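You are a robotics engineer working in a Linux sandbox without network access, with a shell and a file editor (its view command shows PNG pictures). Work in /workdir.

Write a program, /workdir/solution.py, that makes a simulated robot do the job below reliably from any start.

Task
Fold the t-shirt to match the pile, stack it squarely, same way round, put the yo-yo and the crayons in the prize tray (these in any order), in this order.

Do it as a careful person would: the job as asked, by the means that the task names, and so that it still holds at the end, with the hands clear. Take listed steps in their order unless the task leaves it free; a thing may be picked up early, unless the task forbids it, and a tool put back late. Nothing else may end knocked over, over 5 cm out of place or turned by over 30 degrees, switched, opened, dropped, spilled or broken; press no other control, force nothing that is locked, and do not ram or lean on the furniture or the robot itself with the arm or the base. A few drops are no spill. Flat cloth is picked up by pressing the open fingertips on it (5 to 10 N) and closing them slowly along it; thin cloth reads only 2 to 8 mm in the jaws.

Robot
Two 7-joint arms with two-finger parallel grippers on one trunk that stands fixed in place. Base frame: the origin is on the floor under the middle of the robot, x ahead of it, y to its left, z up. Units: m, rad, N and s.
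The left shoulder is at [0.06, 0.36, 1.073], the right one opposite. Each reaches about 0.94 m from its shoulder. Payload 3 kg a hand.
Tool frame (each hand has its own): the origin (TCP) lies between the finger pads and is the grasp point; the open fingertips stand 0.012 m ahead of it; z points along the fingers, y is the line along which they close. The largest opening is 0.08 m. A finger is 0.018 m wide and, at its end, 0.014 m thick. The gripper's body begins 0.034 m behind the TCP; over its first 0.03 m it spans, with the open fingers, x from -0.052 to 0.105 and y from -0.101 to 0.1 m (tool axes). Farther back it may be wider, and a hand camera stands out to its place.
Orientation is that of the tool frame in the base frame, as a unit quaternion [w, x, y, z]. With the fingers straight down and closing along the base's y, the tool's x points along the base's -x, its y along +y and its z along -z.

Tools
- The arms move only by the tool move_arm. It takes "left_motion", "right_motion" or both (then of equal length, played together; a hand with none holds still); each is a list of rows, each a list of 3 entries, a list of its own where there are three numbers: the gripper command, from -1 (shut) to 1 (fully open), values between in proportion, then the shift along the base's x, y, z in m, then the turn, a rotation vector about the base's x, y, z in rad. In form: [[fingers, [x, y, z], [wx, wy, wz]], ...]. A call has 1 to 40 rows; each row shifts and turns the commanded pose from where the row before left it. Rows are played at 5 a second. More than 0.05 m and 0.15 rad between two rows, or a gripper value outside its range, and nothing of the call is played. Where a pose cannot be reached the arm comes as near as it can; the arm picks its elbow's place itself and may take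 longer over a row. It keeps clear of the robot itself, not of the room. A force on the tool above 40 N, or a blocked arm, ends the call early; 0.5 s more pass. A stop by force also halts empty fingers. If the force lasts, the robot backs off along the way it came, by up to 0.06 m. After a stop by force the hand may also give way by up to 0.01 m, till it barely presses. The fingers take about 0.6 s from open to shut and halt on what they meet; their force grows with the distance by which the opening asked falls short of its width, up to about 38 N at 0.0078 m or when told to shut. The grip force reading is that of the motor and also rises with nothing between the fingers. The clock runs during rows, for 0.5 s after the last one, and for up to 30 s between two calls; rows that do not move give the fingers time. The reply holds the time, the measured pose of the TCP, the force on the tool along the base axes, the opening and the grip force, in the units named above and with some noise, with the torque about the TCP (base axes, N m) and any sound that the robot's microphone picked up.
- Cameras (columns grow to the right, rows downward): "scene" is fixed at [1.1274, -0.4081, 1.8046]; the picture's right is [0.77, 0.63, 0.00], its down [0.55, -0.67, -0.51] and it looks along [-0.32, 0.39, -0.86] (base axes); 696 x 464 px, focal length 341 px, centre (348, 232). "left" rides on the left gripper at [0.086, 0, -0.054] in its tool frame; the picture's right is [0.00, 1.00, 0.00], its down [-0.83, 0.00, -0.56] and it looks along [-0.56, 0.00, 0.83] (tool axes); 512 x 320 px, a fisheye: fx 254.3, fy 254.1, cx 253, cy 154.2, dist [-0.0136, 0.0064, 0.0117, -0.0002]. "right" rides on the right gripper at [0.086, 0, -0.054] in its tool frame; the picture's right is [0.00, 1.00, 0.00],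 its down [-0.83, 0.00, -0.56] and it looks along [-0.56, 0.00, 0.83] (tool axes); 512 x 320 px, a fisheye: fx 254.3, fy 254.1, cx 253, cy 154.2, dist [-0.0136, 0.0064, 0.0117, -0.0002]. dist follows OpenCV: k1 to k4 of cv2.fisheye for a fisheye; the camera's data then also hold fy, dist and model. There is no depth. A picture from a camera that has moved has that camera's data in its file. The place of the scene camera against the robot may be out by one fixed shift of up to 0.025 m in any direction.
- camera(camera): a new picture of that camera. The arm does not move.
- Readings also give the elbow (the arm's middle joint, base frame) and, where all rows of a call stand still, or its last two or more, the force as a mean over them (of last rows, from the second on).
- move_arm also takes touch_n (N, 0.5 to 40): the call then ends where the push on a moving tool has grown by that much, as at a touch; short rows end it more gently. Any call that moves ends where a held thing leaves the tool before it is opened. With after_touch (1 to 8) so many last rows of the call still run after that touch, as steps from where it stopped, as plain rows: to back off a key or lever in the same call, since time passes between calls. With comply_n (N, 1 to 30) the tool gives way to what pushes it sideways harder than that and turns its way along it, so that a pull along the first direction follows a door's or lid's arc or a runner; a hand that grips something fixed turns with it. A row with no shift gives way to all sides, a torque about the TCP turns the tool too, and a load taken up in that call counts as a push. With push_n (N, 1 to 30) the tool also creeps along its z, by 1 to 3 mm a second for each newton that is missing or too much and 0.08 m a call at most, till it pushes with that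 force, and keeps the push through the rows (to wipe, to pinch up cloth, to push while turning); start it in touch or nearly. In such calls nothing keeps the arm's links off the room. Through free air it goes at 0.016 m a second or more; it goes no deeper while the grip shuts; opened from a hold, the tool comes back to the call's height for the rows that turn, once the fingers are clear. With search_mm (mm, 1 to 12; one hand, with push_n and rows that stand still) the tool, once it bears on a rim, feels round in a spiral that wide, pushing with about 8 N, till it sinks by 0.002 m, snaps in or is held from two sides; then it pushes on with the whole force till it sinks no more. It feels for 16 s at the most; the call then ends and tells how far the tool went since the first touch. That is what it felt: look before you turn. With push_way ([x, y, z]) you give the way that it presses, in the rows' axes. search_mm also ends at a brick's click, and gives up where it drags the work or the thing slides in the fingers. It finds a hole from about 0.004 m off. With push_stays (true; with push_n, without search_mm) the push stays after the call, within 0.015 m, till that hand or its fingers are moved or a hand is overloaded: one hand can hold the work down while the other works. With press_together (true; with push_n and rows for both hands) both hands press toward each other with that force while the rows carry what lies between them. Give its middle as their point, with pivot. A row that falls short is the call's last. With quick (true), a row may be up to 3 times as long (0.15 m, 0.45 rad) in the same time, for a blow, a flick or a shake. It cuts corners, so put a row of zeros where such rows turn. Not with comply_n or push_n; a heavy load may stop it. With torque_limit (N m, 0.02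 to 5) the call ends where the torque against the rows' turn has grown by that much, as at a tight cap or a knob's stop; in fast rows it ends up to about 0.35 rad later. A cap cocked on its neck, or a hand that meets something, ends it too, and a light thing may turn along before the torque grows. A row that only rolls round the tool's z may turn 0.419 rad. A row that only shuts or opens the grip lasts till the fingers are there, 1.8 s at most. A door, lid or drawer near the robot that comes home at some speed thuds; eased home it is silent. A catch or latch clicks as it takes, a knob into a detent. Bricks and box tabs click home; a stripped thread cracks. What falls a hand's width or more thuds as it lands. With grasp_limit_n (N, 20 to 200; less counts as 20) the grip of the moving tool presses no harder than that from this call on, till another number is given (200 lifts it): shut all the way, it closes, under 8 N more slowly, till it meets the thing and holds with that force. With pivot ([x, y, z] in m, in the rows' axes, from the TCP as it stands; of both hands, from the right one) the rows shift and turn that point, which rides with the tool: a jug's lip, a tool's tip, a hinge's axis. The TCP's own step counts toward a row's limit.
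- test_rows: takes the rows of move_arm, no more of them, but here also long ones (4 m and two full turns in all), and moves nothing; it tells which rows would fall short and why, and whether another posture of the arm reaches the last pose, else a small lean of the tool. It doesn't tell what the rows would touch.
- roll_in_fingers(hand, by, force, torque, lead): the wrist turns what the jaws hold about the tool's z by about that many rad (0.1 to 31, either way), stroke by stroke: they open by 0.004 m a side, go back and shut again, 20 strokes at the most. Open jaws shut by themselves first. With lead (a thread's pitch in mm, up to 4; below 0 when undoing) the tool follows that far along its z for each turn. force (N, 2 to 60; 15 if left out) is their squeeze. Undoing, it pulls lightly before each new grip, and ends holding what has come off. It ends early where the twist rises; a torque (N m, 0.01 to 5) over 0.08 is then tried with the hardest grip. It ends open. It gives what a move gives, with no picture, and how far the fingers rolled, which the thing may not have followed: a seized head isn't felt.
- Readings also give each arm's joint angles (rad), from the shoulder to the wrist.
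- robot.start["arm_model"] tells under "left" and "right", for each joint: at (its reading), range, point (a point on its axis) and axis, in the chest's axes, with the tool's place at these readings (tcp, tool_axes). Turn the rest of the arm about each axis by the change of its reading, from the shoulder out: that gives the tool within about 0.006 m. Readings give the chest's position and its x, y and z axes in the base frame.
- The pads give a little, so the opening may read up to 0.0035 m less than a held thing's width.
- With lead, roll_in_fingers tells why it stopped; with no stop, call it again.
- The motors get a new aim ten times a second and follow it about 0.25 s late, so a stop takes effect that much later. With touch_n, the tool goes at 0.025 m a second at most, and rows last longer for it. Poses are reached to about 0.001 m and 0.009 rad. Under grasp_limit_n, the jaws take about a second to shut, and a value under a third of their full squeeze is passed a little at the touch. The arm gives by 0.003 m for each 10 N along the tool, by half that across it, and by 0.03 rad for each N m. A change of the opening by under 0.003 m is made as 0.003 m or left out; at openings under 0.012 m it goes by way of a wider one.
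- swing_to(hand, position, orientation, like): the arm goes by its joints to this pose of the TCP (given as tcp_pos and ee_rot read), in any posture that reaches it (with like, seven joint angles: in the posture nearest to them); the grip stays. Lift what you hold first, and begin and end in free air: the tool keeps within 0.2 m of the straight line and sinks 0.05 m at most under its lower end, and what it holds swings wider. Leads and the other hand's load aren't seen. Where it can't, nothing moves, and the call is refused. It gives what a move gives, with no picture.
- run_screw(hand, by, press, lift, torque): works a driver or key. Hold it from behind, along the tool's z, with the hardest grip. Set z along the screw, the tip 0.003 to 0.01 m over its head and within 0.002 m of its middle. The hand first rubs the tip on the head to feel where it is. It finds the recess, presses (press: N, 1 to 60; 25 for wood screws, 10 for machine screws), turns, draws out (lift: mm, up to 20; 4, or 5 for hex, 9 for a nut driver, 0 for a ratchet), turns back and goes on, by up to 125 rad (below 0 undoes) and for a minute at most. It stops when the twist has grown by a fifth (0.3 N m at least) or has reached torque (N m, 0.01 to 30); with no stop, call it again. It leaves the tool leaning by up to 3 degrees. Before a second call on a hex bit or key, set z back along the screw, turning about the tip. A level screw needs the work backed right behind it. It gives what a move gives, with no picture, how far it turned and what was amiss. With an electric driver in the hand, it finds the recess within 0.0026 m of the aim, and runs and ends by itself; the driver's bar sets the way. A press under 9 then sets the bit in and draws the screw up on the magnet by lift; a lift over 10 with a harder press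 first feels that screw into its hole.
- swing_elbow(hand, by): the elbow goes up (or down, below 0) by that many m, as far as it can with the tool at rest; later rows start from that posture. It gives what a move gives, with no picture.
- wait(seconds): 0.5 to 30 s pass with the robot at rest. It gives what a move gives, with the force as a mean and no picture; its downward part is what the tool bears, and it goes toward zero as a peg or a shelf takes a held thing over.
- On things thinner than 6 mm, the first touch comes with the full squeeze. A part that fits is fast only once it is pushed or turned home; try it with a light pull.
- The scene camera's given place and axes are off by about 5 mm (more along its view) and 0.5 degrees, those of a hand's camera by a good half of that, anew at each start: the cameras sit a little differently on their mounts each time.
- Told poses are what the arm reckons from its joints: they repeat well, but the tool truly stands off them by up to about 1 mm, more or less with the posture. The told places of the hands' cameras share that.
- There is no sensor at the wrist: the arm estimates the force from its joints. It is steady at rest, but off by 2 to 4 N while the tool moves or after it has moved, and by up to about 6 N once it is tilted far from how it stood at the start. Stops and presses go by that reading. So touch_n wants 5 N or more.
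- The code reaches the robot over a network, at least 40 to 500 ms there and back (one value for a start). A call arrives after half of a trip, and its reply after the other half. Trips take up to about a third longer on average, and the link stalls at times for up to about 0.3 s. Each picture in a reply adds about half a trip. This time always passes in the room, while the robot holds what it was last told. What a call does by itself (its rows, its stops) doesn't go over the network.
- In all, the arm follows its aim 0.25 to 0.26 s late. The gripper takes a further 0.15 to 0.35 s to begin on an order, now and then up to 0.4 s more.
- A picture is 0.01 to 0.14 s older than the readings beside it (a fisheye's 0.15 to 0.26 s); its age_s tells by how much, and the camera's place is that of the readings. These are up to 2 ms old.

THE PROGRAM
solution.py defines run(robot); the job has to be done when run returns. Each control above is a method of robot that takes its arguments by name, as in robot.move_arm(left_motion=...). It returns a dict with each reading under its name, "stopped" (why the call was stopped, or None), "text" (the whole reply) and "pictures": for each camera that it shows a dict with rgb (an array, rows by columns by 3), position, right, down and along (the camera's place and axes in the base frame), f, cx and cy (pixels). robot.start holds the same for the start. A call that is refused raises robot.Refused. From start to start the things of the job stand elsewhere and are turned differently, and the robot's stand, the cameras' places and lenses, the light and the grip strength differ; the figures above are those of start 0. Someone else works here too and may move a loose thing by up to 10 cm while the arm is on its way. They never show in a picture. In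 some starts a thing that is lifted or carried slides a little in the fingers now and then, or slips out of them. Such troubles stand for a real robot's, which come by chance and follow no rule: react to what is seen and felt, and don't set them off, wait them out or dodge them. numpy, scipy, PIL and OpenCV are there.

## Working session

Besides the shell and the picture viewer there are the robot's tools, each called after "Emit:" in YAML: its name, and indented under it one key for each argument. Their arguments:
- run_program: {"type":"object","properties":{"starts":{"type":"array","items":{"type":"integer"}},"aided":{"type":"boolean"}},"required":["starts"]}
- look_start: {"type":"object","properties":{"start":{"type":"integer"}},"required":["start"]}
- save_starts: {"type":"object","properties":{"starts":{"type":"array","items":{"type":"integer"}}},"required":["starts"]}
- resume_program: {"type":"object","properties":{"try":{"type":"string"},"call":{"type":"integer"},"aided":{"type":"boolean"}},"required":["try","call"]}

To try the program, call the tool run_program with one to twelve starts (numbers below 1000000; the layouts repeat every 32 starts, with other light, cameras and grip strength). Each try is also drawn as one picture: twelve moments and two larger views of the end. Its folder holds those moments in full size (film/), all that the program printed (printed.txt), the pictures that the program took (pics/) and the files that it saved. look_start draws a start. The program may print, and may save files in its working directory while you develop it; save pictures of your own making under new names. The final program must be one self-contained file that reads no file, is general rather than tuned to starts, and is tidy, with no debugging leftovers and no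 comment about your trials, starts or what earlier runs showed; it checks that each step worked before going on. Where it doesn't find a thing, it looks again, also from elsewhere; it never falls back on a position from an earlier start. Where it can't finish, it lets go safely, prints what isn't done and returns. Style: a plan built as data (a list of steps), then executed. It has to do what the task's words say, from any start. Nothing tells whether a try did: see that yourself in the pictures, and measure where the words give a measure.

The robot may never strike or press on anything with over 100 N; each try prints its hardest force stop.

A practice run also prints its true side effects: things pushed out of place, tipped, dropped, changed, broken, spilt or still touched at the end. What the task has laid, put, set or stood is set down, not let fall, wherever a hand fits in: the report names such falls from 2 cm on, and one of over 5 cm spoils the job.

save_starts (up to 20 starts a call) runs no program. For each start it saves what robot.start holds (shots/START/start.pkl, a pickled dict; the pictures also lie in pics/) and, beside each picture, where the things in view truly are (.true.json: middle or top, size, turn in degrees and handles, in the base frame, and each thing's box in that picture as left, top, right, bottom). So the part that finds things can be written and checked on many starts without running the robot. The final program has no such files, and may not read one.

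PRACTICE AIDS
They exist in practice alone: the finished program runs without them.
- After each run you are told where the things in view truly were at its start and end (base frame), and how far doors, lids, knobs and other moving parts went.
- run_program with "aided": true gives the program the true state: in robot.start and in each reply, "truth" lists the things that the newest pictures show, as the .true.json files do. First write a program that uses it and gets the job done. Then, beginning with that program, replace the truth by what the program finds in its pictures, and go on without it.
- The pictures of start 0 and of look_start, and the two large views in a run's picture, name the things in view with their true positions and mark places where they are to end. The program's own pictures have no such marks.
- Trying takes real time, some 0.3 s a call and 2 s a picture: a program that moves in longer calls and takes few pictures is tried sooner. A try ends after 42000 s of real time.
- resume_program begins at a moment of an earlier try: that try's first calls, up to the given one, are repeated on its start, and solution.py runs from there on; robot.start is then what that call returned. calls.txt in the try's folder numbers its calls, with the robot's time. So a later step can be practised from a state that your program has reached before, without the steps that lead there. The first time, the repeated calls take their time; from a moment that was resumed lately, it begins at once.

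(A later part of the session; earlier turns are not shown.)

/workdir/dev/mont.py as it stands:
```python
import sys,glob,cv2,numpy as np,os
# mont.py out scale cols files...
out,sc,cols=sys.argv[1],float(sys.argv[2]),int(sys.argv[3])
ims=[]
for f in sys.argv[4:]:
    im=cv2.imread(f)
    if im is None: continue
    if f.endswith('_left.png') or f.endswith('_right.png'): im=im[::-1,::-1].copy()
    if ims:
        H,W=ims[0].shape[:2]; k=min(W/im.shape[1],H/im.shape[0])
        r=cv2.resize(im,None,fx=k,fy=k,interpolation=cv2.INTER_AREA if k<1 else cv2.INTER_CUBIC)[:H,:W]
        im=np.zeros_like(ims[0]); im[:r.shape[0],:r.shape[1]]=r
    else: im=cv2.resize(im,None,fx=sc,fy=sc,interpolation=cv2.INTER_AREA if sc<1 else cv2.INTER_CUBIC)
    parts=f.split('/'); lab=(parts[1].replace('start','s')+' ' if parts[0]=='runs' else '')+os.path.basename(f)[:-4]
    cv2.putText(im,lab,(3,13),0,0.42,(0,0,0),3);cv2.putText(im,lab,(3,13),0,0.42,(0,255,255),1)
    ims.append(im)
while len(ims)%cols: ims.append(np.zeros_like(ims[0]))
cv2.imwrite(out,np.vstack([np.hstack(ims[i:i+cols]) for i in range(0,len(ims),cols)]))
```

Emit:
run_program:
  starts: [24,56,88]
  aided: true

```text
start 24: the program ran to its end; ended at 39 s after 17 calls; force stops 0; side effects: none; picture: runs/004_start24/film.png
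truly, at the start (base frame, m): orange t-shirt middle [0.435, 0.237, 0.763], its own corners (two of the hem, then the upper outer ends) [[0.461, 0.183, 0.742], [0.413, 0.207, 0.738], [0.468, 0.248, 0.738], [0.289, 0.229, 0.744]], the middle of its top edge [0.395, 0.276, 0.738], 20% lying open; yo-yo middle [0.634, 0.146, 0.753], turned -92.0 degrees; tray top [0.759, -0.458, 0.741], turned -100.0 degrees; crayons middle [0.572, 0.358, 0.747], turned -52.0 degrees; pizza box leaflet middle [0.83, 0.209, 0.869], turned -87.0 degrees; folded orange t-shirt middle [0.478, -0.444, 0.768], turned -90.0 degrees; prize tray middle [0.759, -0.458, 0.752], turned -100.0 degrees; folded orange t-shirt middle [0.476, -0.455, 0.747], turned -93.0 degrees
truly, at the end (base frame, m): orange t-shirt middle [0.448, 0.042, 0.752], its own corners (two of the hem, then the upper outer ends) [[0.463, 0.137, 0.753], [0.452, 0.233, 0.738], [0.477, 0.228, 0.738], [0.427, -0.242, 0.751]], the middle of its top edge [0.393, 0.022, 0.776], 35% lying open; yo-yo middle [0.634, 0.146, 0.753], turned -92.0 degrees; tray top [0.759, -0.458, 0.741], turned -100.0 degrees; crayons middle [0.572, 0.358, 0.747], turned -52.0 degrees
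35.1) ('r', [0.4503, -0.3502, 1.0997], [-1.3, -2.3, 3.2], 0.08, 0.1) None
go             t=17.5 real=146 ('l', [0.4003, 0.0992, 1.4474], [0.2, 0.4, -1.1], 0.003, 34.9) ('r', [0.3651, -0.3855, 1.2812], [0.9, 2.0, 3.8], 0.08, 0.1) None
look 3 right  real=149 [{'name': 'orange t-shirt', 'centre': [0.429, 0.087, 1.155], 'corners': [[0.537, 0.134, 0.998], [0.35, 0.148, 1.151], [0.321, 0.075, 0.998], [0.498, 0.001, 0.976]], 'top_z': 1.453, 'own_corners': [[0.438, 0.083, 1.057], [0.414, 0.059, 0.898], [0.452, 0.121, 0.953], [0.387, 0.11, 1.445]], 'lies_open': 0.13, 'neck': [0.373, 0.142, 1.204]}]
look 4 scene  real=152 [{'name': 'orange t-shirt', 'centre': [0.422, 0.087, 1.155], 'corners': [[0.526, 0.139, 0.996], [0.345, 0.146, 1.151], [0.307, 0.07, 1.002], [0.488, 0.007, 0.973]], 'top_z': 1.453, 'own_corners': [[0.431, 0.081, 1.058], [0.399, 0.062, 0.898], [0.442, 0.119, 0.952], [0.387, 0.11, 1.445]], 'lies_open': 0.13, 'neck': [0.369, 0.14, 1.205]}]
go             t=21.9 real=195 ('l', [0.4198, 0.3812, 1.4], [0.0, -1.5, -0.9], 0.003, 34.8) ('r', [0.4511, -0.6004, 1.1486], [-1.0, -0.7, 2.6], 0.08, 0.0) None
go             t=27.8 real=252 ('l', [0.4203, -0.2, 0.7796], [-0.1, -0.4, -1.8], 0.003, 34.8) ('r', [0.4511, -0.5997, 1.1488], [-0.7, -1.8, 2.1], 0.08, 0.1) None
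fingers        t=30.3 real=273 ('l', [0.4202, -0.2002, 0.7797], [-0.1, -0.6, -1.8], 0.0595, 0.1) ('r', [0.4511, -0.5997, 1.1488], [-0.7, -2.0, 2.0], 0.08, 0.0) None
go             t=34.7 real=283 ('l', [0.3996, 0.5004, 1.1988], [1.4, -1.6, -2.1], 0.0595, 0.0) ('r', [0.4512, -0.6001, 1.1486], [1.7, -3.4, 0.9], 0.08, 0.1) None
go             t=38.5 real=285 ('l', [0.4, 0.5005, 1.1984], [1.7, -1.0, -1.6], 0.0595, 0.0) ('r', [0.4479, 0.0503, 1.2087], [0.5, -0.8, 1.8], 0.08, 0.0) None
look 5 right  real=286 [{'name': 'orange t-shirt', 'centre': [0.448, 0.042, 0.752], 'corners': [[0.539, 0.228, 0.738], [0.351, 0.149, 0.752], [0.422, -0.244, 0.743], [0.442, -0.24, 0.752]], 'top_z': 0.784, 'own_corners': [[0.463, 0.137, 0.753], [0.452, 0.233, 0.738], [0.477, 0.228, 0.738], [0.427, -0.242, 0.751]], 'lies_open': 0.35, 'neck': [0.393, 0.022, 0.776]}]
look 6 scene  real=287 [{'name': 'orange t-shirt', 'centre': [0.448, 0.042, 0.752], 'corners': [[0.539, 0.228, 0.738], [0.351, 0.149, 0.752], [0.422, -0.244, 0.743], [0.442, -0.24, 0.752]], 'top_z': 0.784, 'own_corners': [[0.463, 0.137, 0.753], [0.452, 0.233, 0.738], [0.477, 0.228, 0.738], [0.427, -0.242, 0.751]], 'lies_open': 0.35, 'neck': [0.393, 0.022, 0.776]}]

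start 56: the program ran to its end; ended at 55 s after 18 calls; force stops 0; side effects: none; picture: runs/004_start56/film.png
truly, at the start (base frame, m): orange t-shirt middle [0.435, 0.237, 0.77], its own corners (two of the hem, then the upper outer ends) [[0.461, 0.183, 0.749], [0.413, 0.207, 0.745], [0.468, 0.248, 0.745], [0.289, 0.229, 0.751]], the middle of its top edge [0.395, 0.276, 0.745], 20% lying open; yo-yo middle [0.634, 0.146, 0.76], turned -92.0 degrees; tray top [0.759, -0.458, 0.748], turned -100.0 degrees; crayons middle [0.572, 0.358, 0.754], turned -52.0 degrees; pizza box leaflet middle [0.83, 0.209, 0.876], turned -87.0 degrees; folded orange t-shirt middle [0.478, -0.444, 0.775], turned -90.0 degrees; prize tray middle [0.759, -0.458, 0.759], turned -100.0 degrees; folded orange t-shirt middle [0.476, -0.455, 0.754], turned -93.0 degrees
truly, at the end (base frame, m): orange t-shirt middle [0.431, 0.153, 0.758], its own corners (two of the hem, then the upper outer ends) [[0.444, 0.098, 0.75], [0.398, -0.097, 0.745], [0.478, 0.017, 0.745], [0.4, 0.435, 0.759]], the middle of its top edge [0.345, 0.225, 0.746], 43% lying open; yo-yo middle [0.634, 0.146, 0.76], turned -92.0 degrees; tray top [0.759, -0.458, 0.748], turned -100.0 degrees; crayons middle [0.572, 0.358, 0.754], turned -52.0 degrees
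'r', [0.3648, -0.3848, 1.2816], [-0.8, -0.1, -1.7], 0.0802, 0.0) None
look 3 right  real=316 [{'name': 'orange t-shirt', 'centre': [0.42, 0.089, 1.156], 'corners': [[0.532, 0.086, 0.992], [0.361, 0.155, 1.158], [0.307, 0.116, 1.008], [0.438, -0.018, 0.975]], 'top_z': 1.459, 'own_corners': [[0.444, 0.089, 1.066], [0.394, 0.079, 0.904], [0.453, 0.118, 0.948], [0.39, 0.108, 1.452]], 'lies_open': 0.13, 'neck': [0.349, 0.136, 1.204]}]
look 4 scene  real=318 [{'name': 'orange t-shirt', 'centre': [0.42, 0.089, 1.156], 'corners': [[0.534, 0.088, 0.993], [0.361, 0.155, 1.158], [0.307, 0.116, 1.008], [0.441, -0.017, 0.975]], 'top_z': 1.459, 'own_corners': [[0.445, 0.09, 1.066], [0.391, 0.077, 0.903], [0.454, 0.119, 0.948], [0.39, 0.107, 1.452]], 'lies_open': 0.13, 'neck': [0.349, 0.136, 1.204]}]
go             t=39.2 real=348 ('l', [0.3995, -0.1488, 1.3511], [-2.2, 0.9, -0.8], 0.0042, 10.1) ('r', [0.4507, -0.6009, 1.149], [1.1, 0.0, 0.1], 0.0802, 0.1) None
go             t=43.2 real=378 ('l', [0.3988, 0.2992, 0.8999], [-1.1, 0.8, 0.8], 0.0042, 10.2) ('r', [0.4503, -0.6011, 1.1491], [0.9, -0.9, 2.0], 0.0802, 0.0) None
go             t=45.6 real=398 ('l', [0.4004, 0.42, 0.7794], [-1.4, -0.2, 0.0], 0.0042, 10.1) ('r', [0.4506, -0.6007, 1.1491], [1.4, -0.2, 2.6], 0.0802, 0.1) None
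fingers        t=47.3 real=407 ('l', [0.4004, 0.4201, 0.7793], [-1.5, -0.1, 0.7], 0.0597, 0.0) ('r', [0.4506, -0.6008, 1.1491], [1.5, -0.3, 2.5], 0.0802, 0.0) None
go             t=50.7 real=410 ('l', [0.4, 0.4996, 1.2001], [-2.5, 0.2, 0.6], 0.0597, 0.1) ('r', [0.4507, -0.6005, 1.1492], [1.2, -0.4, 1.7], 0.0802, 0.1) None
go             t=54.8 real=413 ('l', [0.4004, 0.5001, 1.2], [-3.8, -1.2, 0.6], 0.0597, 0.0) ('r', [0.4481, 0.0496, 1.2095], [0.0, -0.7, 0.3], 0.0802, 0.1) None
look 5 right  real=414 [{'name': 'orange t-shirt', 'centre': [0.431, 0.153, 0.758], 'corners': [[0.515, -0.041, 0.75], [0.424, 0.417, 0.758], [0.394, 0.434, 0.752], [0.401, -0.108, 0.745]], 'top_z': 0.788, 'own_corners': [[0.444, 0.098, 0.75], [0.398, -0.097, 0.745], [0.478, 0.017, 0.745], [0.4, 0.435, 0.759]], 'lies_open': 0.43, 'neck': [0.345, 0.225, 0.746]}]
look 6 scene  real=414 [{'name': 'orange t-shirt', 'centre': [0.431, 0.153, 0.758], 'corners': [[0.515, -0.041, 0.75], [0.424, 0.417, 0.758], [0.394, 0.434, 0.752], [0.401, -0.108, 0.745]], 'top_z': 0.788, 'own_corners': [[0.444, 0.098, 0.75], [0.398, -0.097, 0.745], [0.478, 0.017, 0.745], [0.4, 0.435, 0.759]], 'lies_open': 0.43, 'neck': [0.345, 0.225, 0.746]}]

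start 88: the program ran to its end; ended at 16 s after 10 calls; force stops 0; side effects: fd tee is still touched; picture: runs/004_start88/film.png
truly, at the start (base frame, m): orange t-shirt middle [0.59, 0.145, 0.773], its own corners (two of the hem, then the upper outer ends) [[0.616, 0.091, 0.752], [0.568, 0.116, 0.748], [0.623, 0.156, 0.747], [0.444, 0.137, 0.753]], the middle of its top edge [0.55, 0.184, 0.748], 20% lying open; yo-yo middle [0.789, 0.054, 0.762], turned -92.0 degrees; tray top [0.914, -0.55, 0.75], turned -100.0 degrees; crayons middle [0.727, 0.266, 0.756], turned -52.0 degrees; folded orange t-shirt middle [0.633, -0.536, 0.777], turned -90.0 degrees; folded orange t-shirt middle [0.631, -0.547, 0.756], turned -93.0 degrees
truly, at the end (base frame, m): orange t-shirt middle [0.427, 0.086, 1.157], its own corners (two of the hem, then the upper outer ends) [[0.436, 0.088, 1.06], [0.401, 0.078, 0.9], [0.467, 0.106, 0.954], [0.384, 0.112, 1.442]], the middle of its top edge [0.36, 0.132, 1.208], 13% lying open; yo-yo middle [0.789, 0.054, 0.762], turned -92.0 degrees; tray top [0.914, -0.55, 0.75], turned -100.0 degrees; crayons middle [0.727, 0.266, 0.756], turned -52.0 degrees
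57], [1.3, -1.5, -0.7], 0.03, 0.1) ('r', [0.4493, -0.3494, 1.0995], [0.8, -0.2, -0.7], 0.08, 0.1) None
go             t=4.1 real=6 ('l', [0.4617, 0.1375, 0.7706], [-0.5, -1.3, -2.1], 0.03, 0.2) ('r', [0.4497, -0.3497, 1.0993], [0.4, -0.2, -0.8], 0.08, 0.1) None
go             t=5.7 real=26 ('l', [0.4628, 0.1363, 0.7609], [0.0, -1.6, 1.0], 0.03, 0.0) ('r', [0.4496, -0.3495, 1.0994], [0.2, -0.5, -1.4], 0.08, 0.0) stopped in row 5 (left hand): the force on the tool changed by as much as was asked; the commanded pose now lies on the row's line, as far along as the tool got
look 1 left  real=29 [{'name': 'orange t-shirt', 'centre': [0.59, 0.145, 0.772], 'corners': [[0.723, 0.158, 0.777], [0.551, 0.259, 0.749], [0.442, 0.125, 0.752], [0.63, 0.022, 0.751]], 'top_z': 0.827, 'own_corners': [[0.616, 0.091, 0.752], [0.568, 0.116, 0.748], [0.623, 0.156, 0.747], [0.444, 0.137, 0.749]], 'lies_open': 0.2, 'neck': [0.55, 0.184, 0.748]}]
pinch          t=9.4 real=74 ('l', [0.4623, 0.1365, 0.761], [0.3, -0.9, 1.0], 0.0032, 33.0) ('r', [0.4496, -0.3495, 1.0994], [0.3, -0.8, -1.8], 0.08, 0.0) None
look 2 left  real=76 [{'name': 'orange t-shirt', 'centre': [0.59, 0.145, 0.772], 'corners': [[0.723, 0.158, 0.777], [0.551, 0.259, 0.749], [0.439, 0.136, 0.75], [0.631, 0.022, 0.751]], 'top_z': 0.827, 'own_corners': [[0.616, 0.091, 0.752], [0.568, 0.116, 0.748], [0.623, 0.156, 0.747], [0.444, 0.137, 0.754]], 'lies_open': 0.2, 'neck': [0.55, 0.184, 0.748]}]
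go             t=13.2 real=121 ('l', [0.3992, 0.1012, 1.4489], [0.8, -0.9, -3.8], 0.0032, 33.5) ('r', [0.4497, -0.3495, 1.0994], [1.0, -2.7, -1.0], 0.08, 0.1) None
go             t=15.4 real=141 ('l', [0.3996, 0.101, 1.4494], [0.1, -0.9, -4.1], 0.0032, 33.2) ('r', [0.3653, -0.3859, 1.281], [1.3, 0.9, -4.2], 0.08, 0.1) None
look 3 right  real=143 [{'name': 'orange t-shirt', 'centre': [0.432, 0.085, 1.157], 'corners': [[0.56, 0.079, 1.002], [0.364, 0.155, 1.036], [0.318, 0.11, 1.001], [0.47, -0.016, 0.981]], 'top_z': 1.448, 'own_corners': [[0.446, 0.087, 1.061], [0.402, 0.073, 0.9], [0.478, 0.105, 0.955], [0.384, 0.112, 1.442]], 'lies_open': 0.14, 'neck': [0.365, 0.13, 1.206]}]
look 4 scene  real=145 [{'name': 'orange t-shirt', 'centre': [0.429, 0.086, 1.157], 'corners': [[0.554, 0.078, 1.0], [0.361, 0.158, 1.037], [0.315, 0.112, 1.002], [0.465, -0.017, 0.981]], 'top_z': 1.448, 'own_corners': [[0.44, 0.087, 1.061], [0.402, 0.076, 0.9], [0.472, 0.106, 0.954], [0.384, 0.112, 1.442]], 'lies_open': 0.13, 'neck': [0.362, 0.131, 1.207]}]
```

```bash
cd /workdir; ls runs; for d in runs/00[4-9]*; do echo $d; grep -v "^look" $d/printed.txt | sed "s/('r'.*) //" | cut -c1-200; done
```

```text
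003_start24
004_start24
004_start56
004_start88
runs/004_start24
{'name': 'orange t-shirt', 'centre': [0.435, 0.237, 0.763], 'corners': [[0.568, 0.25, 0.766], [0.395, 0.351, 0.739], [0.287, 0.217, 0.745], [0.474, 0.114, 0.742]], 'top_z': 0.817, 'own_corners': [[0.4
go             t=3.5 real=3 ('l', [0.287, 0.2301, 0.8566], [0.0, -0.9, -0.7], 0.04, 0.0) None
go             t=5.0 real=6 ('l', [0.3071, 0.2286, 0.7618], [0.3, 0.2, -0.5], 0.04, 0.2) None
go             t=6.7 real=25 ('l', [0.3072, 0.2288, 0.7518], [1.6, -0.4, 0.9], 0.04, 0.0) stopped in row 5 (left hand): the force on the tool changed by as much as was asked; the commanded pose now li
pinch          t=11.0 real=77 ('l', [0.3077, 0.2284, 0.7513], [-1.0, -2.1, 10.2], 0.003, 35.2) None
go             t=15.2 real=128 ('l', [0.4005, 0.0998, 1.4477], [0.6, -0.7, -3.6], 0.003, 35.1) None
go             t=17.5 real=146 ('l', [0.4003, 0.0992, 1.4474], [0.2, 0.4, -1.1], 0.003, 34.9) None
go             t=21.9 real=195 ('l', [0.4198, 0.3812, 1.4], [0.0, -1.5, -0.9], 0.003, 34.8) None
go             t=27.8 real=252 ('l', [0.4203, -0.2, 0.7796], [-0.1, -0.4, -1.8], 0.003, 34.8) None
fingers        t=30.3 real=273 ('l', [0.4202, -0.2002, 0.7797], [-0.1, -0.6, -1.8], 0.0595, 0.1) None
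go             t=34.7 real=283 ('l', [0.3996, 0.5004, 1.1988], [1.4, -1.6, -2.1], 0.0595, 0.0) None
go             t=38.5 real=285 ('l', [0.4, 0.5005, 1.1984], [1.7, -1.0, -1.6], 0.0595, 0.0) None
runs/004_start56
{'name': 'orange t-shirt', 'centre': [0.435, 0.237, 0.77], 'corners': [[0.568, 0.25, 0.773], [0.395, 0.351, 0.747], [0.287, 0.217, 0.752], [0.474, 0.114, 0.749]], 'top_z': 0.824, 'own_corners': [[0.46
go             t=3.4 real=3 ('l', [0.2874, 0.2286, 0.8636], [-0.4, 1.0, -0.1], 0.06, 0.0) None
go             t=4.8 real=5 ('l', [0.3073, 0.2289, 0.7687], [-2.1, 0.0, 3.4], 0.06, 0.1) None
go             t=6.3 real=23 ('l', [0.3073, 0.2293, 0.7588], [-1.9, 0.6, 4.2], 0.06, 0.1) stopped in row 5 (left hand): the force on the tool changed by as much as was asked; the commanded pose now li
pinch          t=28.1 real=263 ('l', [0.3072, 0.2288, 0.759], [-2.1, 0.0, 4.0], 0.0042, 10.3) None
go             t=32.6 real=302 ('l', [0.3998, 0.0993, 1.45], [-2.0, 0.4, 0.4], 0.0042, 9.9) None
go             t=34.8 real=315 ('l', [0.4, 0.0997, 1.45], [-1.0, 0.9, -1.4], 0.0042, 10.1) None
go             t=39.2 real=348 ('l', [0.3995, -0.1488, 1.3511], [-2.2, 0.9, -0.8], 0.0042, 10.1) None
go             t=43.2 real=378 ('l', [0.3988, 0.2992, 0.8999], [-1.1, 0.8, 0.8], 0.0042, 10.2) None
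go             t=45.6 real=398 ('l', [0.4004, 0.42, 0.7794], [-1.4, -0.2, 0.0], 0.0042, 10.1) None
fingers        t=47.3 real=407 ('l', [0.4004, 0.4201, 0.7793], [-1.5, -0.1, 0.7], 0.0597, 0.0) None
go             t=50.7 real=410 ('l', [0.4, 0.4996, 1.2001], [-2.5, 0.2, 0.6], 0.0597, 0.1) None
go             t=54.8 real=413 ('l', [0.4004, 0.5001, 1.2], [-3.8, -1.2, 0.6], 0.0597, 0.0) None
runs/004_start88
{'name': 'orange t-shirt', 'centre': [0.59, 0.145, 0.773], 'corners': [[0.723, 0.158, 0.776], [0.551, 0.259, 0.749], [0.442, 0.125, 0.754], [0.629, 0.022, 0.752]], 'top_z': 0.827, 'own_corners': [[0.6
go             t=2.6 real=2 ('l', [0.4415, 0.1365, 0.8657], [1.3, -1.5, -0.7], 0.03, 0.1) None
go             t=4.1 real=6 ('l', [0.4617, 0.1375, 0.7706], [-0.5, -1.3, -2.1], 0.03, 0.2) None
go             t=5.7 real=26 ('l', [0.4628, 0.1363, 0.7609], [0.0, -1.6, 1.0], 0.03, 0.0) stopped in row 5 (left hand): the force on the tool changed by as much as was asked; the commanded pose now li
pinch          t=9.4 real=74 ('l', [0.4623, 0.1365, 0.761], [0.3, -0.9, 1.0], 0.0032, 33.0) None
go             t=13.2 real=121 ('l', [0.3992, 0.1012, 1.4489], [0.8, -0.9, -3.8], 0.0032, 33.5) None
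go             t=15.4 real=141 ('l', [0.3996, 0.101, 1.4494], [0.1, -0.9, -4.1], 0.0032, 33.2) None
```

```bash
cd /workdir && ls runs/004_start24/pics runs/004_start56/pics | grep png; ls -l --time-style=full-iso runs/004_start*/p001*; python3 dev/mont.py tmp/a.png 1.4 2 $(ls runs/004_start24/pics/*_left.png | tail -2) $(ls runs/004_start24/pics/*_right.png | tail -2) $(ls runs/004_start56/pics/*_right.png | tail -2)
```

```text
000_left.png
000_right.png
000_scene.png
005_left.png
008_left.png
012_right.png
013_scene.png
021_right.png
022_scene.png
000_left.png
000_right.png
000_scene.png
005_left.png
008_left.png
012_right.png
013_scene.png
022_right.png
023_scene.png
-rw-r--r-- 1 agent agent 493197 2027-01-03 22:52:03.211988820 +0000 runs/004_start24/p001_left.pkl
-rw-r--r-- 1 agent agent 493197 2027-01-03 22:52:00.049537858 +0000 runs/004_start56/p001_left.pkl
-rw-r--r-- 1 agent agent 493197 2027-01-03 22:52:03.240705060 +0000 runs/004_start88/p001_left.pkl
```

View /workdir/tmp/a.png

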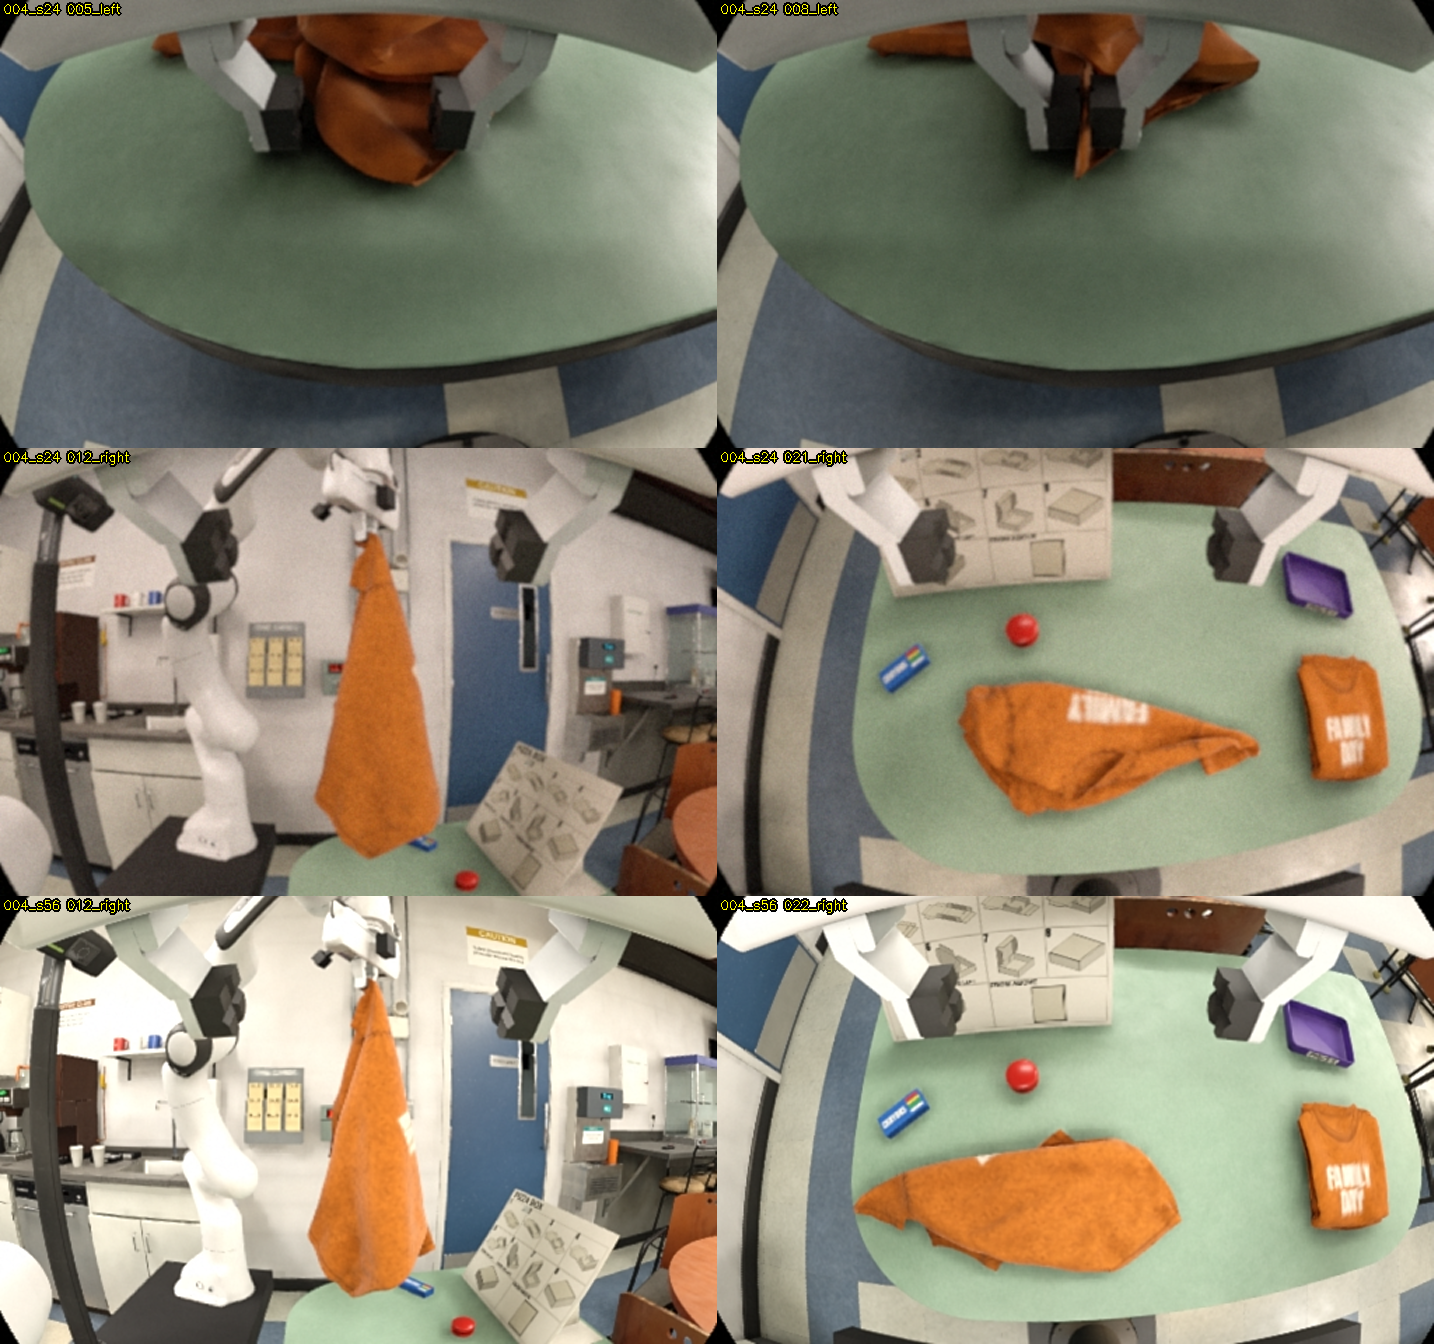

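Emit:
save_starts:
  starts: [37,69,101,133,165,32,64,96,33,34,35,36,38,39,40,41,42,43,44,45]

```text
shots/37: start.pkl, pics/000_scene.true.json, pics/000_right.true.json, pics/000_left.true.json
shots/69: start.pkl, pics/000_scene.true.json, pics/000_right.true.json, pics/000_left.true.json
shots/101: start.pkl, pics/000_scene.true.json, pics/000_right.true.json, pics/000_left.true.json
shots/133: start.pkl, pics/000_scene.true.json, pics/000_right.true.json, pics/000_left.true.json
shots/165: start.pkl, pics/000_scene.true.json, pics/000_right.true.json, pics/000_left.true.json
shots/32: start.pkl, pics/000_scene.true.json, pics/000_right.true.json, pics/000_left.true.json
shots/64: start.pkl, pics/000_scene.true.json, pics/000_right.true.json, pics/000_left.true.json
shots/96: start.pkl, pics/000_scene.true.json, pics/000_right.true.json, pics/000_left.true.json
shots/33: start.pkl, pics/000_scene.true.json, pics/000_right.true.json, pics/000_left.true.json
shots/34: start.pkl, pics/000_scene.true.json, pics/000_right.true.json, pics/000_left.true.json
shots/35: start.pkl, pics/000_scene.true.json, pics/000_right.true.json, pics/000_left.true.json
shots/36: start.pkl, pics/000_scene.true.json, pics/000_right.true.json, pics/000_left.true.json
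shots/38: start.pkl, pics/000_scene.true.json, pics/000_right.true.json, pics/000_left.true.json
shots/39: start.pkl, pics/000_scene.true.json, pics/000_right.true.json, pics/000_left.true.json
shots/40: start.pkl, pics/000_scene.true.json, pics/000_right.true.json, pics/000_left.true.json
shots/41: start.pkl, pics/000_scene.true.json, pics/000_right.true.json, pics/000_left.true.json
shots/42: start.pkl, pics/000_scene.true.json, pics/000_right.true.json, pics/000_left.true.json
shots/43: start.pkl, pics/000_scene.true.json, pics/000_right.true.json, pics/000_left.true.json
shots/44: start.pkl, pics/000_scene.true.json, pics/000_right.true.json, pics/000_left.true.json
shots/45: start.pkl, pics/000_scene.true.json, pics/000_right.true.json, pics/000_left.true.json
```

```bash
cd /workdir && cat > dev/truths.py <<'EOF'
import json,pickle,sys,numpy as np
def truth(i):
    T={}
    for c in ('scene','left','right'):
        for t in json.load(open(f'shots/{i}/pics/000_{c}.true.json'))['things']:
            n=t['name']
            if n.startswith('folded'):
                if n in T and T[n]['centre'][2]>t['centre'][2]: continue
            T[n]=t
    return T
if __name__=='__main__':
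  for i in map(int,sys.argv[1:]):
    T=truth(i)
    s=T['orange t-shirt']; c=np.array(s['centre']); n=np.array(s['neck'])-c
    def f(k):
        if k not in T: return '-'
        t=T[k]; p=t.get('centre',t.get('top'))
        return '(%.2f %.2f %d)'%(p[0],p[1],t['yaw'])
    oc=np.array(s['own_corners'])-c
    print(i,i%32,'shirt',c,int(np.degrees(np.arctan2(n[1],n[0]))),np.round(np.linalg.norm(oc,axis=1),2),'yo',f('yo-yo'),'cr',f('crayons'),'tray',f('tray'),'pile',f('folded orange t-shirt'),json.load(open(f'shots/{i}/pics/000_scene.json'))['position'])
EOF
python3 dev/truths.py 37 69 101 133 165 32 64 96 33 34 35 36 38 39 40 41 42 43 44 45
```

```text
37 5 shirt [0.551 0.06  0.763] 138 [0.06 0.05 0.04 0.15] yo (0.66 -0.03 -106) cr (0.71 0.12 -91) tray (0.92 -0.54 -103) pile - [1.1912, -0.5174, 1.6985]
69 5 shirt [0.642 0.524 0.774] -41 [0.06 0.04 0.04 0.15] yo (0.53 0.61 74) cr (0.48 0.46 89) tray (0.28 1.13 77) pile - [1.4146, 0.537, 1.2968]
101 5 shirt [ 0.754 -0.092  0.76 ] -85 [0.06 0.05 0.04 0.15] yo (0.74 0.05 29) cr (0.59 -0.02 44) tray (0.92 0.59 32) pile - [1.6162, 0.0679, 1.2501]
133 5 shirt [0.551 0.06  0.764] 138 [0.06 0.05 0.04 0.15] yo (0.66 -0.03 -106) cr (0.71 0.12 -91) tray (0.92 -0.54 -103) pile - [-0.0192, -0.9037, 1.2316]
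165 5 shirt [ 0.754 -0.092  0.769] -85 [0.06 0.04 0.04 0.15] yo (0.74 0.05 29) cr (0.59 -0.02 44) tray (0.92 0.59 32) pile - [1.602, 0.0256, 1.2899]
32 0 shirt [0.416 0.249 0.764] 126 [0.06 0.05 0.04 0.15] yo (0.65 0.22 -23) cr (0.65 0.38 99) tray (0.66 -0.33 -122) pile - [1.1451, 0.1298, 1.6101]
64 0 shirt [0.468 0.099 0.774] 127 [0.06 0.04 0.04 0.15] yo (0.70 0.07 -23) cr (0.70 0.23 99) tray (0.72 -0.48 -122) pile - [1.0424, 0.2781, 1.6323]
96 0 shirt [0.716 0.252 0.766] 126 [0.06 0.04 0.04 0.15] yo (0.95 0.22 -23) cr (0.94 0.38 99) tray (0.96 -0.32 -122) pile (0.70 -0.39 -98) [1.0251, -0.7225, 1.5166]
33 1 shirt [0.505 0.53  0.774] 127 [0.06 0.04 0.04 0.15] yo (0.72 0.39 -6) cr (0.73 0.48 55) tray (0.74 -0.18 -99) pile (0.46 -0.12 -86) [1.3519, -0.3658, 1.8012]
34 2 shirt [ 0.627 -0.03   0.77 ] 133 [0.06 0.04 0.04 0.15] yo (0.84 -0.09 78) cr (0.82 0.06 54) tray (0.82 -0.72 -76) pile - [1.211, 0.253, 1.5133]
35 3 shirt [0.458 0.085 0.775] 131 [0.06 0.04 0.04 0.15] yo (0.66 0.08 154) cr (0.58 0.27 -11) tray (0.87 -0.55 -68) pile - [1.3476, -0.4199, 1.6108]
36 4 shirt [0.477 0.407 0.764] 137 [0.06 0.04 0.04 0.15] yo (0.62 0.26 -100) cr (0.64 0.47 -88) tray (0.65 -0.29 -103) pile (0.40 -0.33 -88) [0.9922, -0.2601, 1.6814]
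38 6 shirt [0.544 0.343 0.769] 144 [0.06 0.05 0.04 0.15] yo (0.70 0.16 -92) cr (0.73 0.34 -63) tray (0.78 -0.38 -116) pile - [1.0984, -0.7024, 1.9656]
39 7 shirt [0.461 0.417 0.776] 130 [0.06 0.04 0.04 0.15] yo (0.68 0.30 -89) cr (0.71 0.49 95) tray (0.73 -0.35 -123) pile (0.46 -0.28 -77) [1.1017, -0.3385, 1.7012]
40 8 shirt [ 0.549 -0.145  0.764] 146 [0.06 0.04 0.04 0.15] yo (0.76 -0.21 98) cr (0.72 -0.10 -95) tray (0.80 -0.73 -65) pile - [0.6694, -1.0979, 1.5961]
41 9 shirt [ 0.536 -0.039  0.76 ] 117 [0.06 0.04 0.04 0.15] yo (0.68 -0.13 102) cr (0.77 0.02 21) tray (0.79 -0.70 -67) pile (0.51 -0.64 -80) [-0.1799, -0.8163, 1.3125]
42 10 shirt [0.551 0.571 0.769] 130 [0.06 0.04 0.04 0.15] yo (0.79 0.45 -78) cr (0.78 0.59 -109) tray (0.80 -0.19 -101) pile (0.57 -0.17 -88) [1.2872, 0.3042, 1.625]
43 11 shirt [0.526 0.204 0.767] 130 [0.06 0.05 0.04 0.15] yo (0.72 0.12 -153) cr (0.71 0.38 -72) tray (0.93 -0.41 -90) pile (0.58 -0.45 -92) [1.4418, 0.0703, 1.546]
44 12 shirt [0.607 0.15  0.763] 133 [0.06 0.05 0.04 0.15] yo (0.80 0.01 123) cr (0.81 0.22 -90) tray (0.83 -0.52 -132) pile - [1.1345, -0.5706, 1.6921]
45 13 shirt [0.556 0.214 0.769] 142 [0.06 0.05 0.04 0.15] yo (0.77 0.18 54) cr (0.74 0.35 -96) tray (0.88 -0.41 -81) pile - [1.3706, 0.4011, 1.4705]
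```

Emit:
save_starts:
  starts: [46,47,48,49,50,51,52,53,54,55,56,57,58,59,60,61,62,63,65,66]

```text
shots/46: start.pkl, pics/000_scene.true.json, pics/000_right.true.json, pics/000_left.true.json
shots/47: start.pkl, pics/000_scene.true.json, pics/000_right.true.json, pics/000_left.true.json
shots/48: start.pkl, pics/000_scene.true.json, pics/000_right.true.json, pics/000_left.true.json
shots/49: start.pkl, pics/000_scene.true.json, pics/000_right.true.json, pics/000_left.true.json
shots/50: start.pkl, pics/000_scene.true.json, pics/000_right.true.json, pics/000_left.true.json
shots/51: start.pkl, pics/000_scene.true.json, pics/000_right.true.json, pics/000_left.true.json
shots/52: start.pkl, pics/000_scene.true.json, pics/000_right.true.json, pics/000_left.true.json
shots/53: start.pkl, pics/000_scene.true.json, pics/000_right.true.json, pics/000_left.true.json
shots/54: start.pkl, pics/000_scene.true.json, pics/000_right.true.json, pics/000_left.true.json
shots/55: start.pkl, pics/000_scene.true.json, pics/000_right.true.json, pics/000_left.true.json
shots/56: start.pkl, pics/000_scene.true.json, pics/000_right.true.json, pics/000_left.true.json
shots/57: start.pkl, pics/000_scene.true.json, pics/000_right.true.json, pics/000_left.true.json
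shots/58: start.pkl, pics/000_scene.true.json, pics/000_right.true.json, pics/000_left.true.json
shots/59: start.pkl, pics/000_scene.true.json, pics/000_right.true.json, pics/000_left.true.json
shots/60: start.pkl, pics/000_scene.true.json, pics/000_right.true.json, pics/000_left.true.json
shots/61: start.pkl, pics/000_scene.true.json, pics/000_right.true.json, pics/000_left.true.json
shots/62: start.pkl, pics/000_scene.true.json, pics/000_right.true.json, pics/000_left.true.json
shots/63: start.pkl, pics/000_scene.true.json, pics/000_right.true.json, pics/000_left.true.json
shots/65: start.pkl, pics/000_scene.true.json, pics/000_right.true.json, pics/000_left.true.json
shots/66: start.pkl, pics/000_scene.true.json, pics/000_right.true.json, pics/000_left.true.json
```

Emit:
save_starts:
  starts: [67,68,70,71,72,73,74,75,76,77,78,79,80,81,82,83,84,85,86,87]

```text
shots/67: start.pkl, pics/000_scene.true.json, pics/000_right.true.json, pics/000_left.true.json
shots/68: start.pkl, pics/000_scene.true.json, pics/000_right.true.json, pics/000_left.true.json
shots/70: start.pkl, pics/000_scene.true.json, pics/000_right.true.json, pics/000_left.true.json
shots/71: start.pkl, pics/000_scene.true.json, pics/000_right.true.json, pics/000_left.true.json
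shots/72: start.pkl, pics/000_scene.true.json, pics/000_right.true.json, pics/000_left.true.json
shots/73: start.pkl, pics/000_scene.true.json, pics/000_right.true.json, pics/000_left.true.json
shots/74: start.pkl, pics/000_scene.true.json, pics/000_right.true.json, pics/000_left.true.json
shots/75: start.pkl, pics/000_scene.true.json, pics/000_right.true.json, pics/000_left.true.json
shots/76: start.pkl, pics/000_scene.true.json, pics/000_right.true.json, pics/000_left.true.json
shots/77: start.pkl, pics/000_scene.true.json, pics/000_right.true.json, pics/000_left.true.json
shots/78: start.pkl, pics/000_scene.true.json, pics/000_right.true.json, pics/000_left.true.json
shots/79: start.pkl, pics/000_scene.true.json, pics/000_right.true.json, pics/000_left.true.json
shots/80: start.pkl, pics/000_scene.true.json, pics/000_right.true.json, pics/000_left.true.json
shots/81: start.pkl, pics/000_scene.true.json, pics/000_right.true.json, pics/000_left.true.json
shots/82: start.pkl, pics/000_scene.true.json, pics/000_right.true.json, pics/000_left.true.json
shots/83: start.pkl, pics/000_scene.true.json, pics/000_right.true.json, pics/000_left.true.json
shots/84: start.pkl, pics/000_scene.true.json, pics/000_right.true.json, pics/000_left.true.json
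shots/85: start.pkl, pics/000_scene.true.json, pics/000_right.true.json, pics/000_left.true.json
shots/86: start.pkl, pics/000_scene.true.json, pics/000_right.true.json, pics/000_left.true.json
shots/87: start.pkl, pics/000_scene.true.json, pics/000_right.true.json, pics/000_left.true.json
```

Emit:
save_starts:
  starts: [88,89,90,91,92,93,94,95,97,98,99,100,102,103,104,105,106,107,108,109]

```text
shots/88: start.pkl, pics/000_scene.true.json, pics/000_right.true.json, pics/000_left.true.json
shots/89: start.pkl, pics/000_scene.true.json, pics/000_right.true.json, pics/000_left.true.json
shots/90: start.pkl, pics/000_scene.true.json, pics/000_right.true.json, pics/000_left.true.json
shots/91: start.pkl, pics/000_scene.true.json, pics/000_right.true.json, pics/000_left.true.json
shots/92: start.pkl, pics/000_scene.true.json, pics/000_right.true.json, pics/000_left.true.json
shots/93: start.pkl, pics/000_scene.true.json, pics/000_right.true.json, pics/000_left.true.json
shots/94: start.pkl, pics/000_scene.true.json, pics/000_right.true.json, pics/000_left.true.json
shots/95: start.pkl, pics/000_scene.true.json, pics/000_right.true.json, pics/000_left.true.json
shots/97: start.pkl, pics/000_scene.true.json, pics/000_right.true.json, pics/000_left.true.json
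shots/98: start.pkl, pics/000_scene.true.json, pics/000_right.true.json, pics/000_left.true.json
shots/99: start.pkl, pics/000_scene.true.json, pics/000_right.true.json, pics/000_left.true.json
shots/100: start.pkl, pics/000_scene.true.json, pics/000_right.true.json, pics/000_left.true.json
shots/102: start.pkl, pics/000_scene.true.json, pics/000_right.true.json, pics/000_left.true.json
shots/103: start.pkl, pics/000_scene.true.json, pics/000_right.true.json, pics/000_left.true.json
shots/104: start.pkl, pics/000_scene.true.json, pics/000_right.true.json, pics/000_left.true.json
shots/105: start.pkl, pics/000_scene.true.json, pics/000_right.true.json, pics/000_left.true.json
shots/106: start.pkl, pics/000_scene.true.json, pics/000_right.true.json, pics/000_left.true.json
shots/107: start.pkl, pics/000_scene.true.json, pics/000_right.true.json, pics/000_left.true.json
shots/108: start.pkl, pics/000_scene.true.json, pics/000_right.true.json, pics/000_left.true.json
shots/109: start.pkl, pics/000_scene.true.json, pics/000_right.true.json, pics/000_left.true.json
```

```bash
cd /workdir && cat > dev/tablefit.py <<'EOF'
import sys,os,pickle,numpy as np,cv2
sys.path.insert(0,'dev')
from truths import truth
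im=np.full((700,1100,3),255,np.uint8)
px=lambda p:(int((1.1-p[1])*500),int((1.4-p[0])*500))
for i in sorted(map(int,os.listdir('shots'))):
    T=truth(i)
    for k,c in (('orange t-shirt',(0,128,255)),('yo-yo',(0,0,255)),('crayons',(255,0,0)),('tray',(160,0,160)),('folded orange t-shirt',(0,128,0))):
        if k in T:
            p=T[k].get('centre',T[k].get('top')); cv2.putText(im,str(i),px(p),0,0.33,c,1)
    s=T['orange t-shirt']; n=np.array(s['neck'])-s['centre']; a=np.degrees(np.arctan2(n[1],n[0]))
    if not 110<a<165: print(i,a)
for y in (0.36,-0.36):
    cv2.circle(im,px((0.06,y)),int(0.79*500),(0,0,0),1);cv2.circle(im,px((0.06,y)),int(0.88*500),(128,128,128),1)
for x in np.arange(0,1.4,0.1):
    for y in np.arange(-1,1.01,0.1): cv2.circle(im,px((x,y)),1,(0,0,0),-1)
cv2.imwrite('tmp/a.png',im)
EOF
python3 dev/tablefit.py
```

```text
5 -85.84035770628736
69 -41.37851529588266
97 172.74680538727466
101 -85.84035770628736
165 -85.84035770628736
```

View /workdir/tmp/a.png

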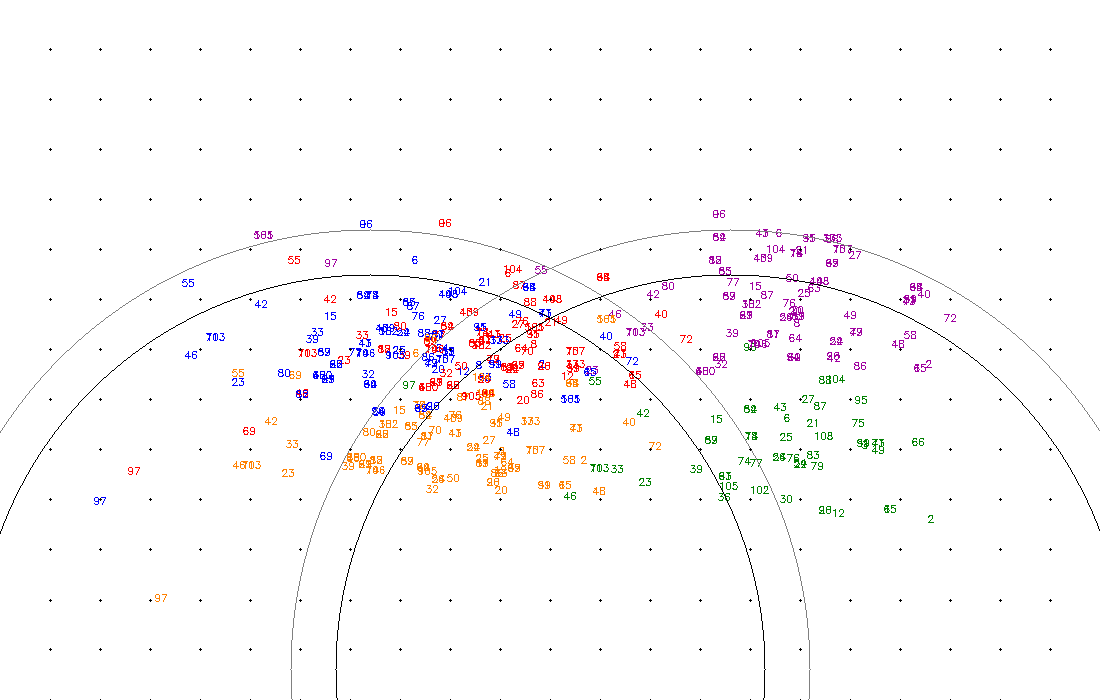

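```bash
cd /workdir && ls . dev runs && ls shots | wc -l; for m in mujoco numba torch matplotlib sklearn skimage; do python3 -c "import $m; print('$m ok')" 2>/dev/null || echo "$m no"; done; python3 dev/truths.py 97 55 72 46
```

```text
.:
dev
pics
runs
shots
solution.py
start0
tmp

dev:
base0.py
e1.py
e2.py
mont.py
tablefit.py
top.py
truths.py

runs:
003_start24
004_start24
004_start56
004_start88
112
mujoco ok
numba no
torch no
matplotlib no
sklearn no
skimage no
97 1 shirt [0.198 0.791 0.764] 172 [0.06 0.05 0.04 0.15] yo (0.45 0.84 39) cr (0.39 0.91 100) tray (0.87 0.45 -54) pile (0.62 0.29 -41) [1.0572, 1.0327, 1.5377]
55 23 shirt [0.647 0.638 0.768] 146 [0.06 0.05 0.04 0.15] yo (0.87 0.53 -123) cr (0.83 0.74 -12) tray (0.85 0.03 -92) pile (0.63 -0.08 -86) [1.1396, -0.1936, 1.5121]
72 8 shirt [ 0.5   -0.196  0.768] 146 [0.06 0.04 0.04 0.15] yo (0.71 -0.26 98) cr (0.67 -0.15 -95) tray (0.76 -0.79 -65) pile - [-0.2482, -0.8441, 1.2746]
46 14 shirt [0.463 0.636 0.764] 136 [0.06 0.05 0.04 0.15] yo (0.61 0.51 26) cr (0.68 0.73 58) tray (0.77 -0.12 -121) pile (0.40 -0.03 -85) [1.2715, 0.2377, 1.641]
```

```bash
cd /workdir && cat runs/004_start56/calls.txt | head -8; cat runs/004_start24/calls.txt | head -8; python3 dev/mont.py tmp/a.png 1.0 2 runs/004_start56/pics/00[58]_left.png runs/004_start88/pics/00[58]_left.png
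```

```text
1 3.4 s move_arm
2 4.8 s move_arm
3 6.3 s move_arm
4 6.4 s camera
5 28.1 s move_arm
6 28.2 s camera
7 32.6 s move_arm
8 34.8 s move_arm
1 3.5 s move_arm
2 5.0 s move_arm
3 6.7 s move_arm
4 6.9 s camera
5 11.0 s move_arm
6 11.3 s camera
7 15.2 s move_arm
8 17.5 s move_arm
```

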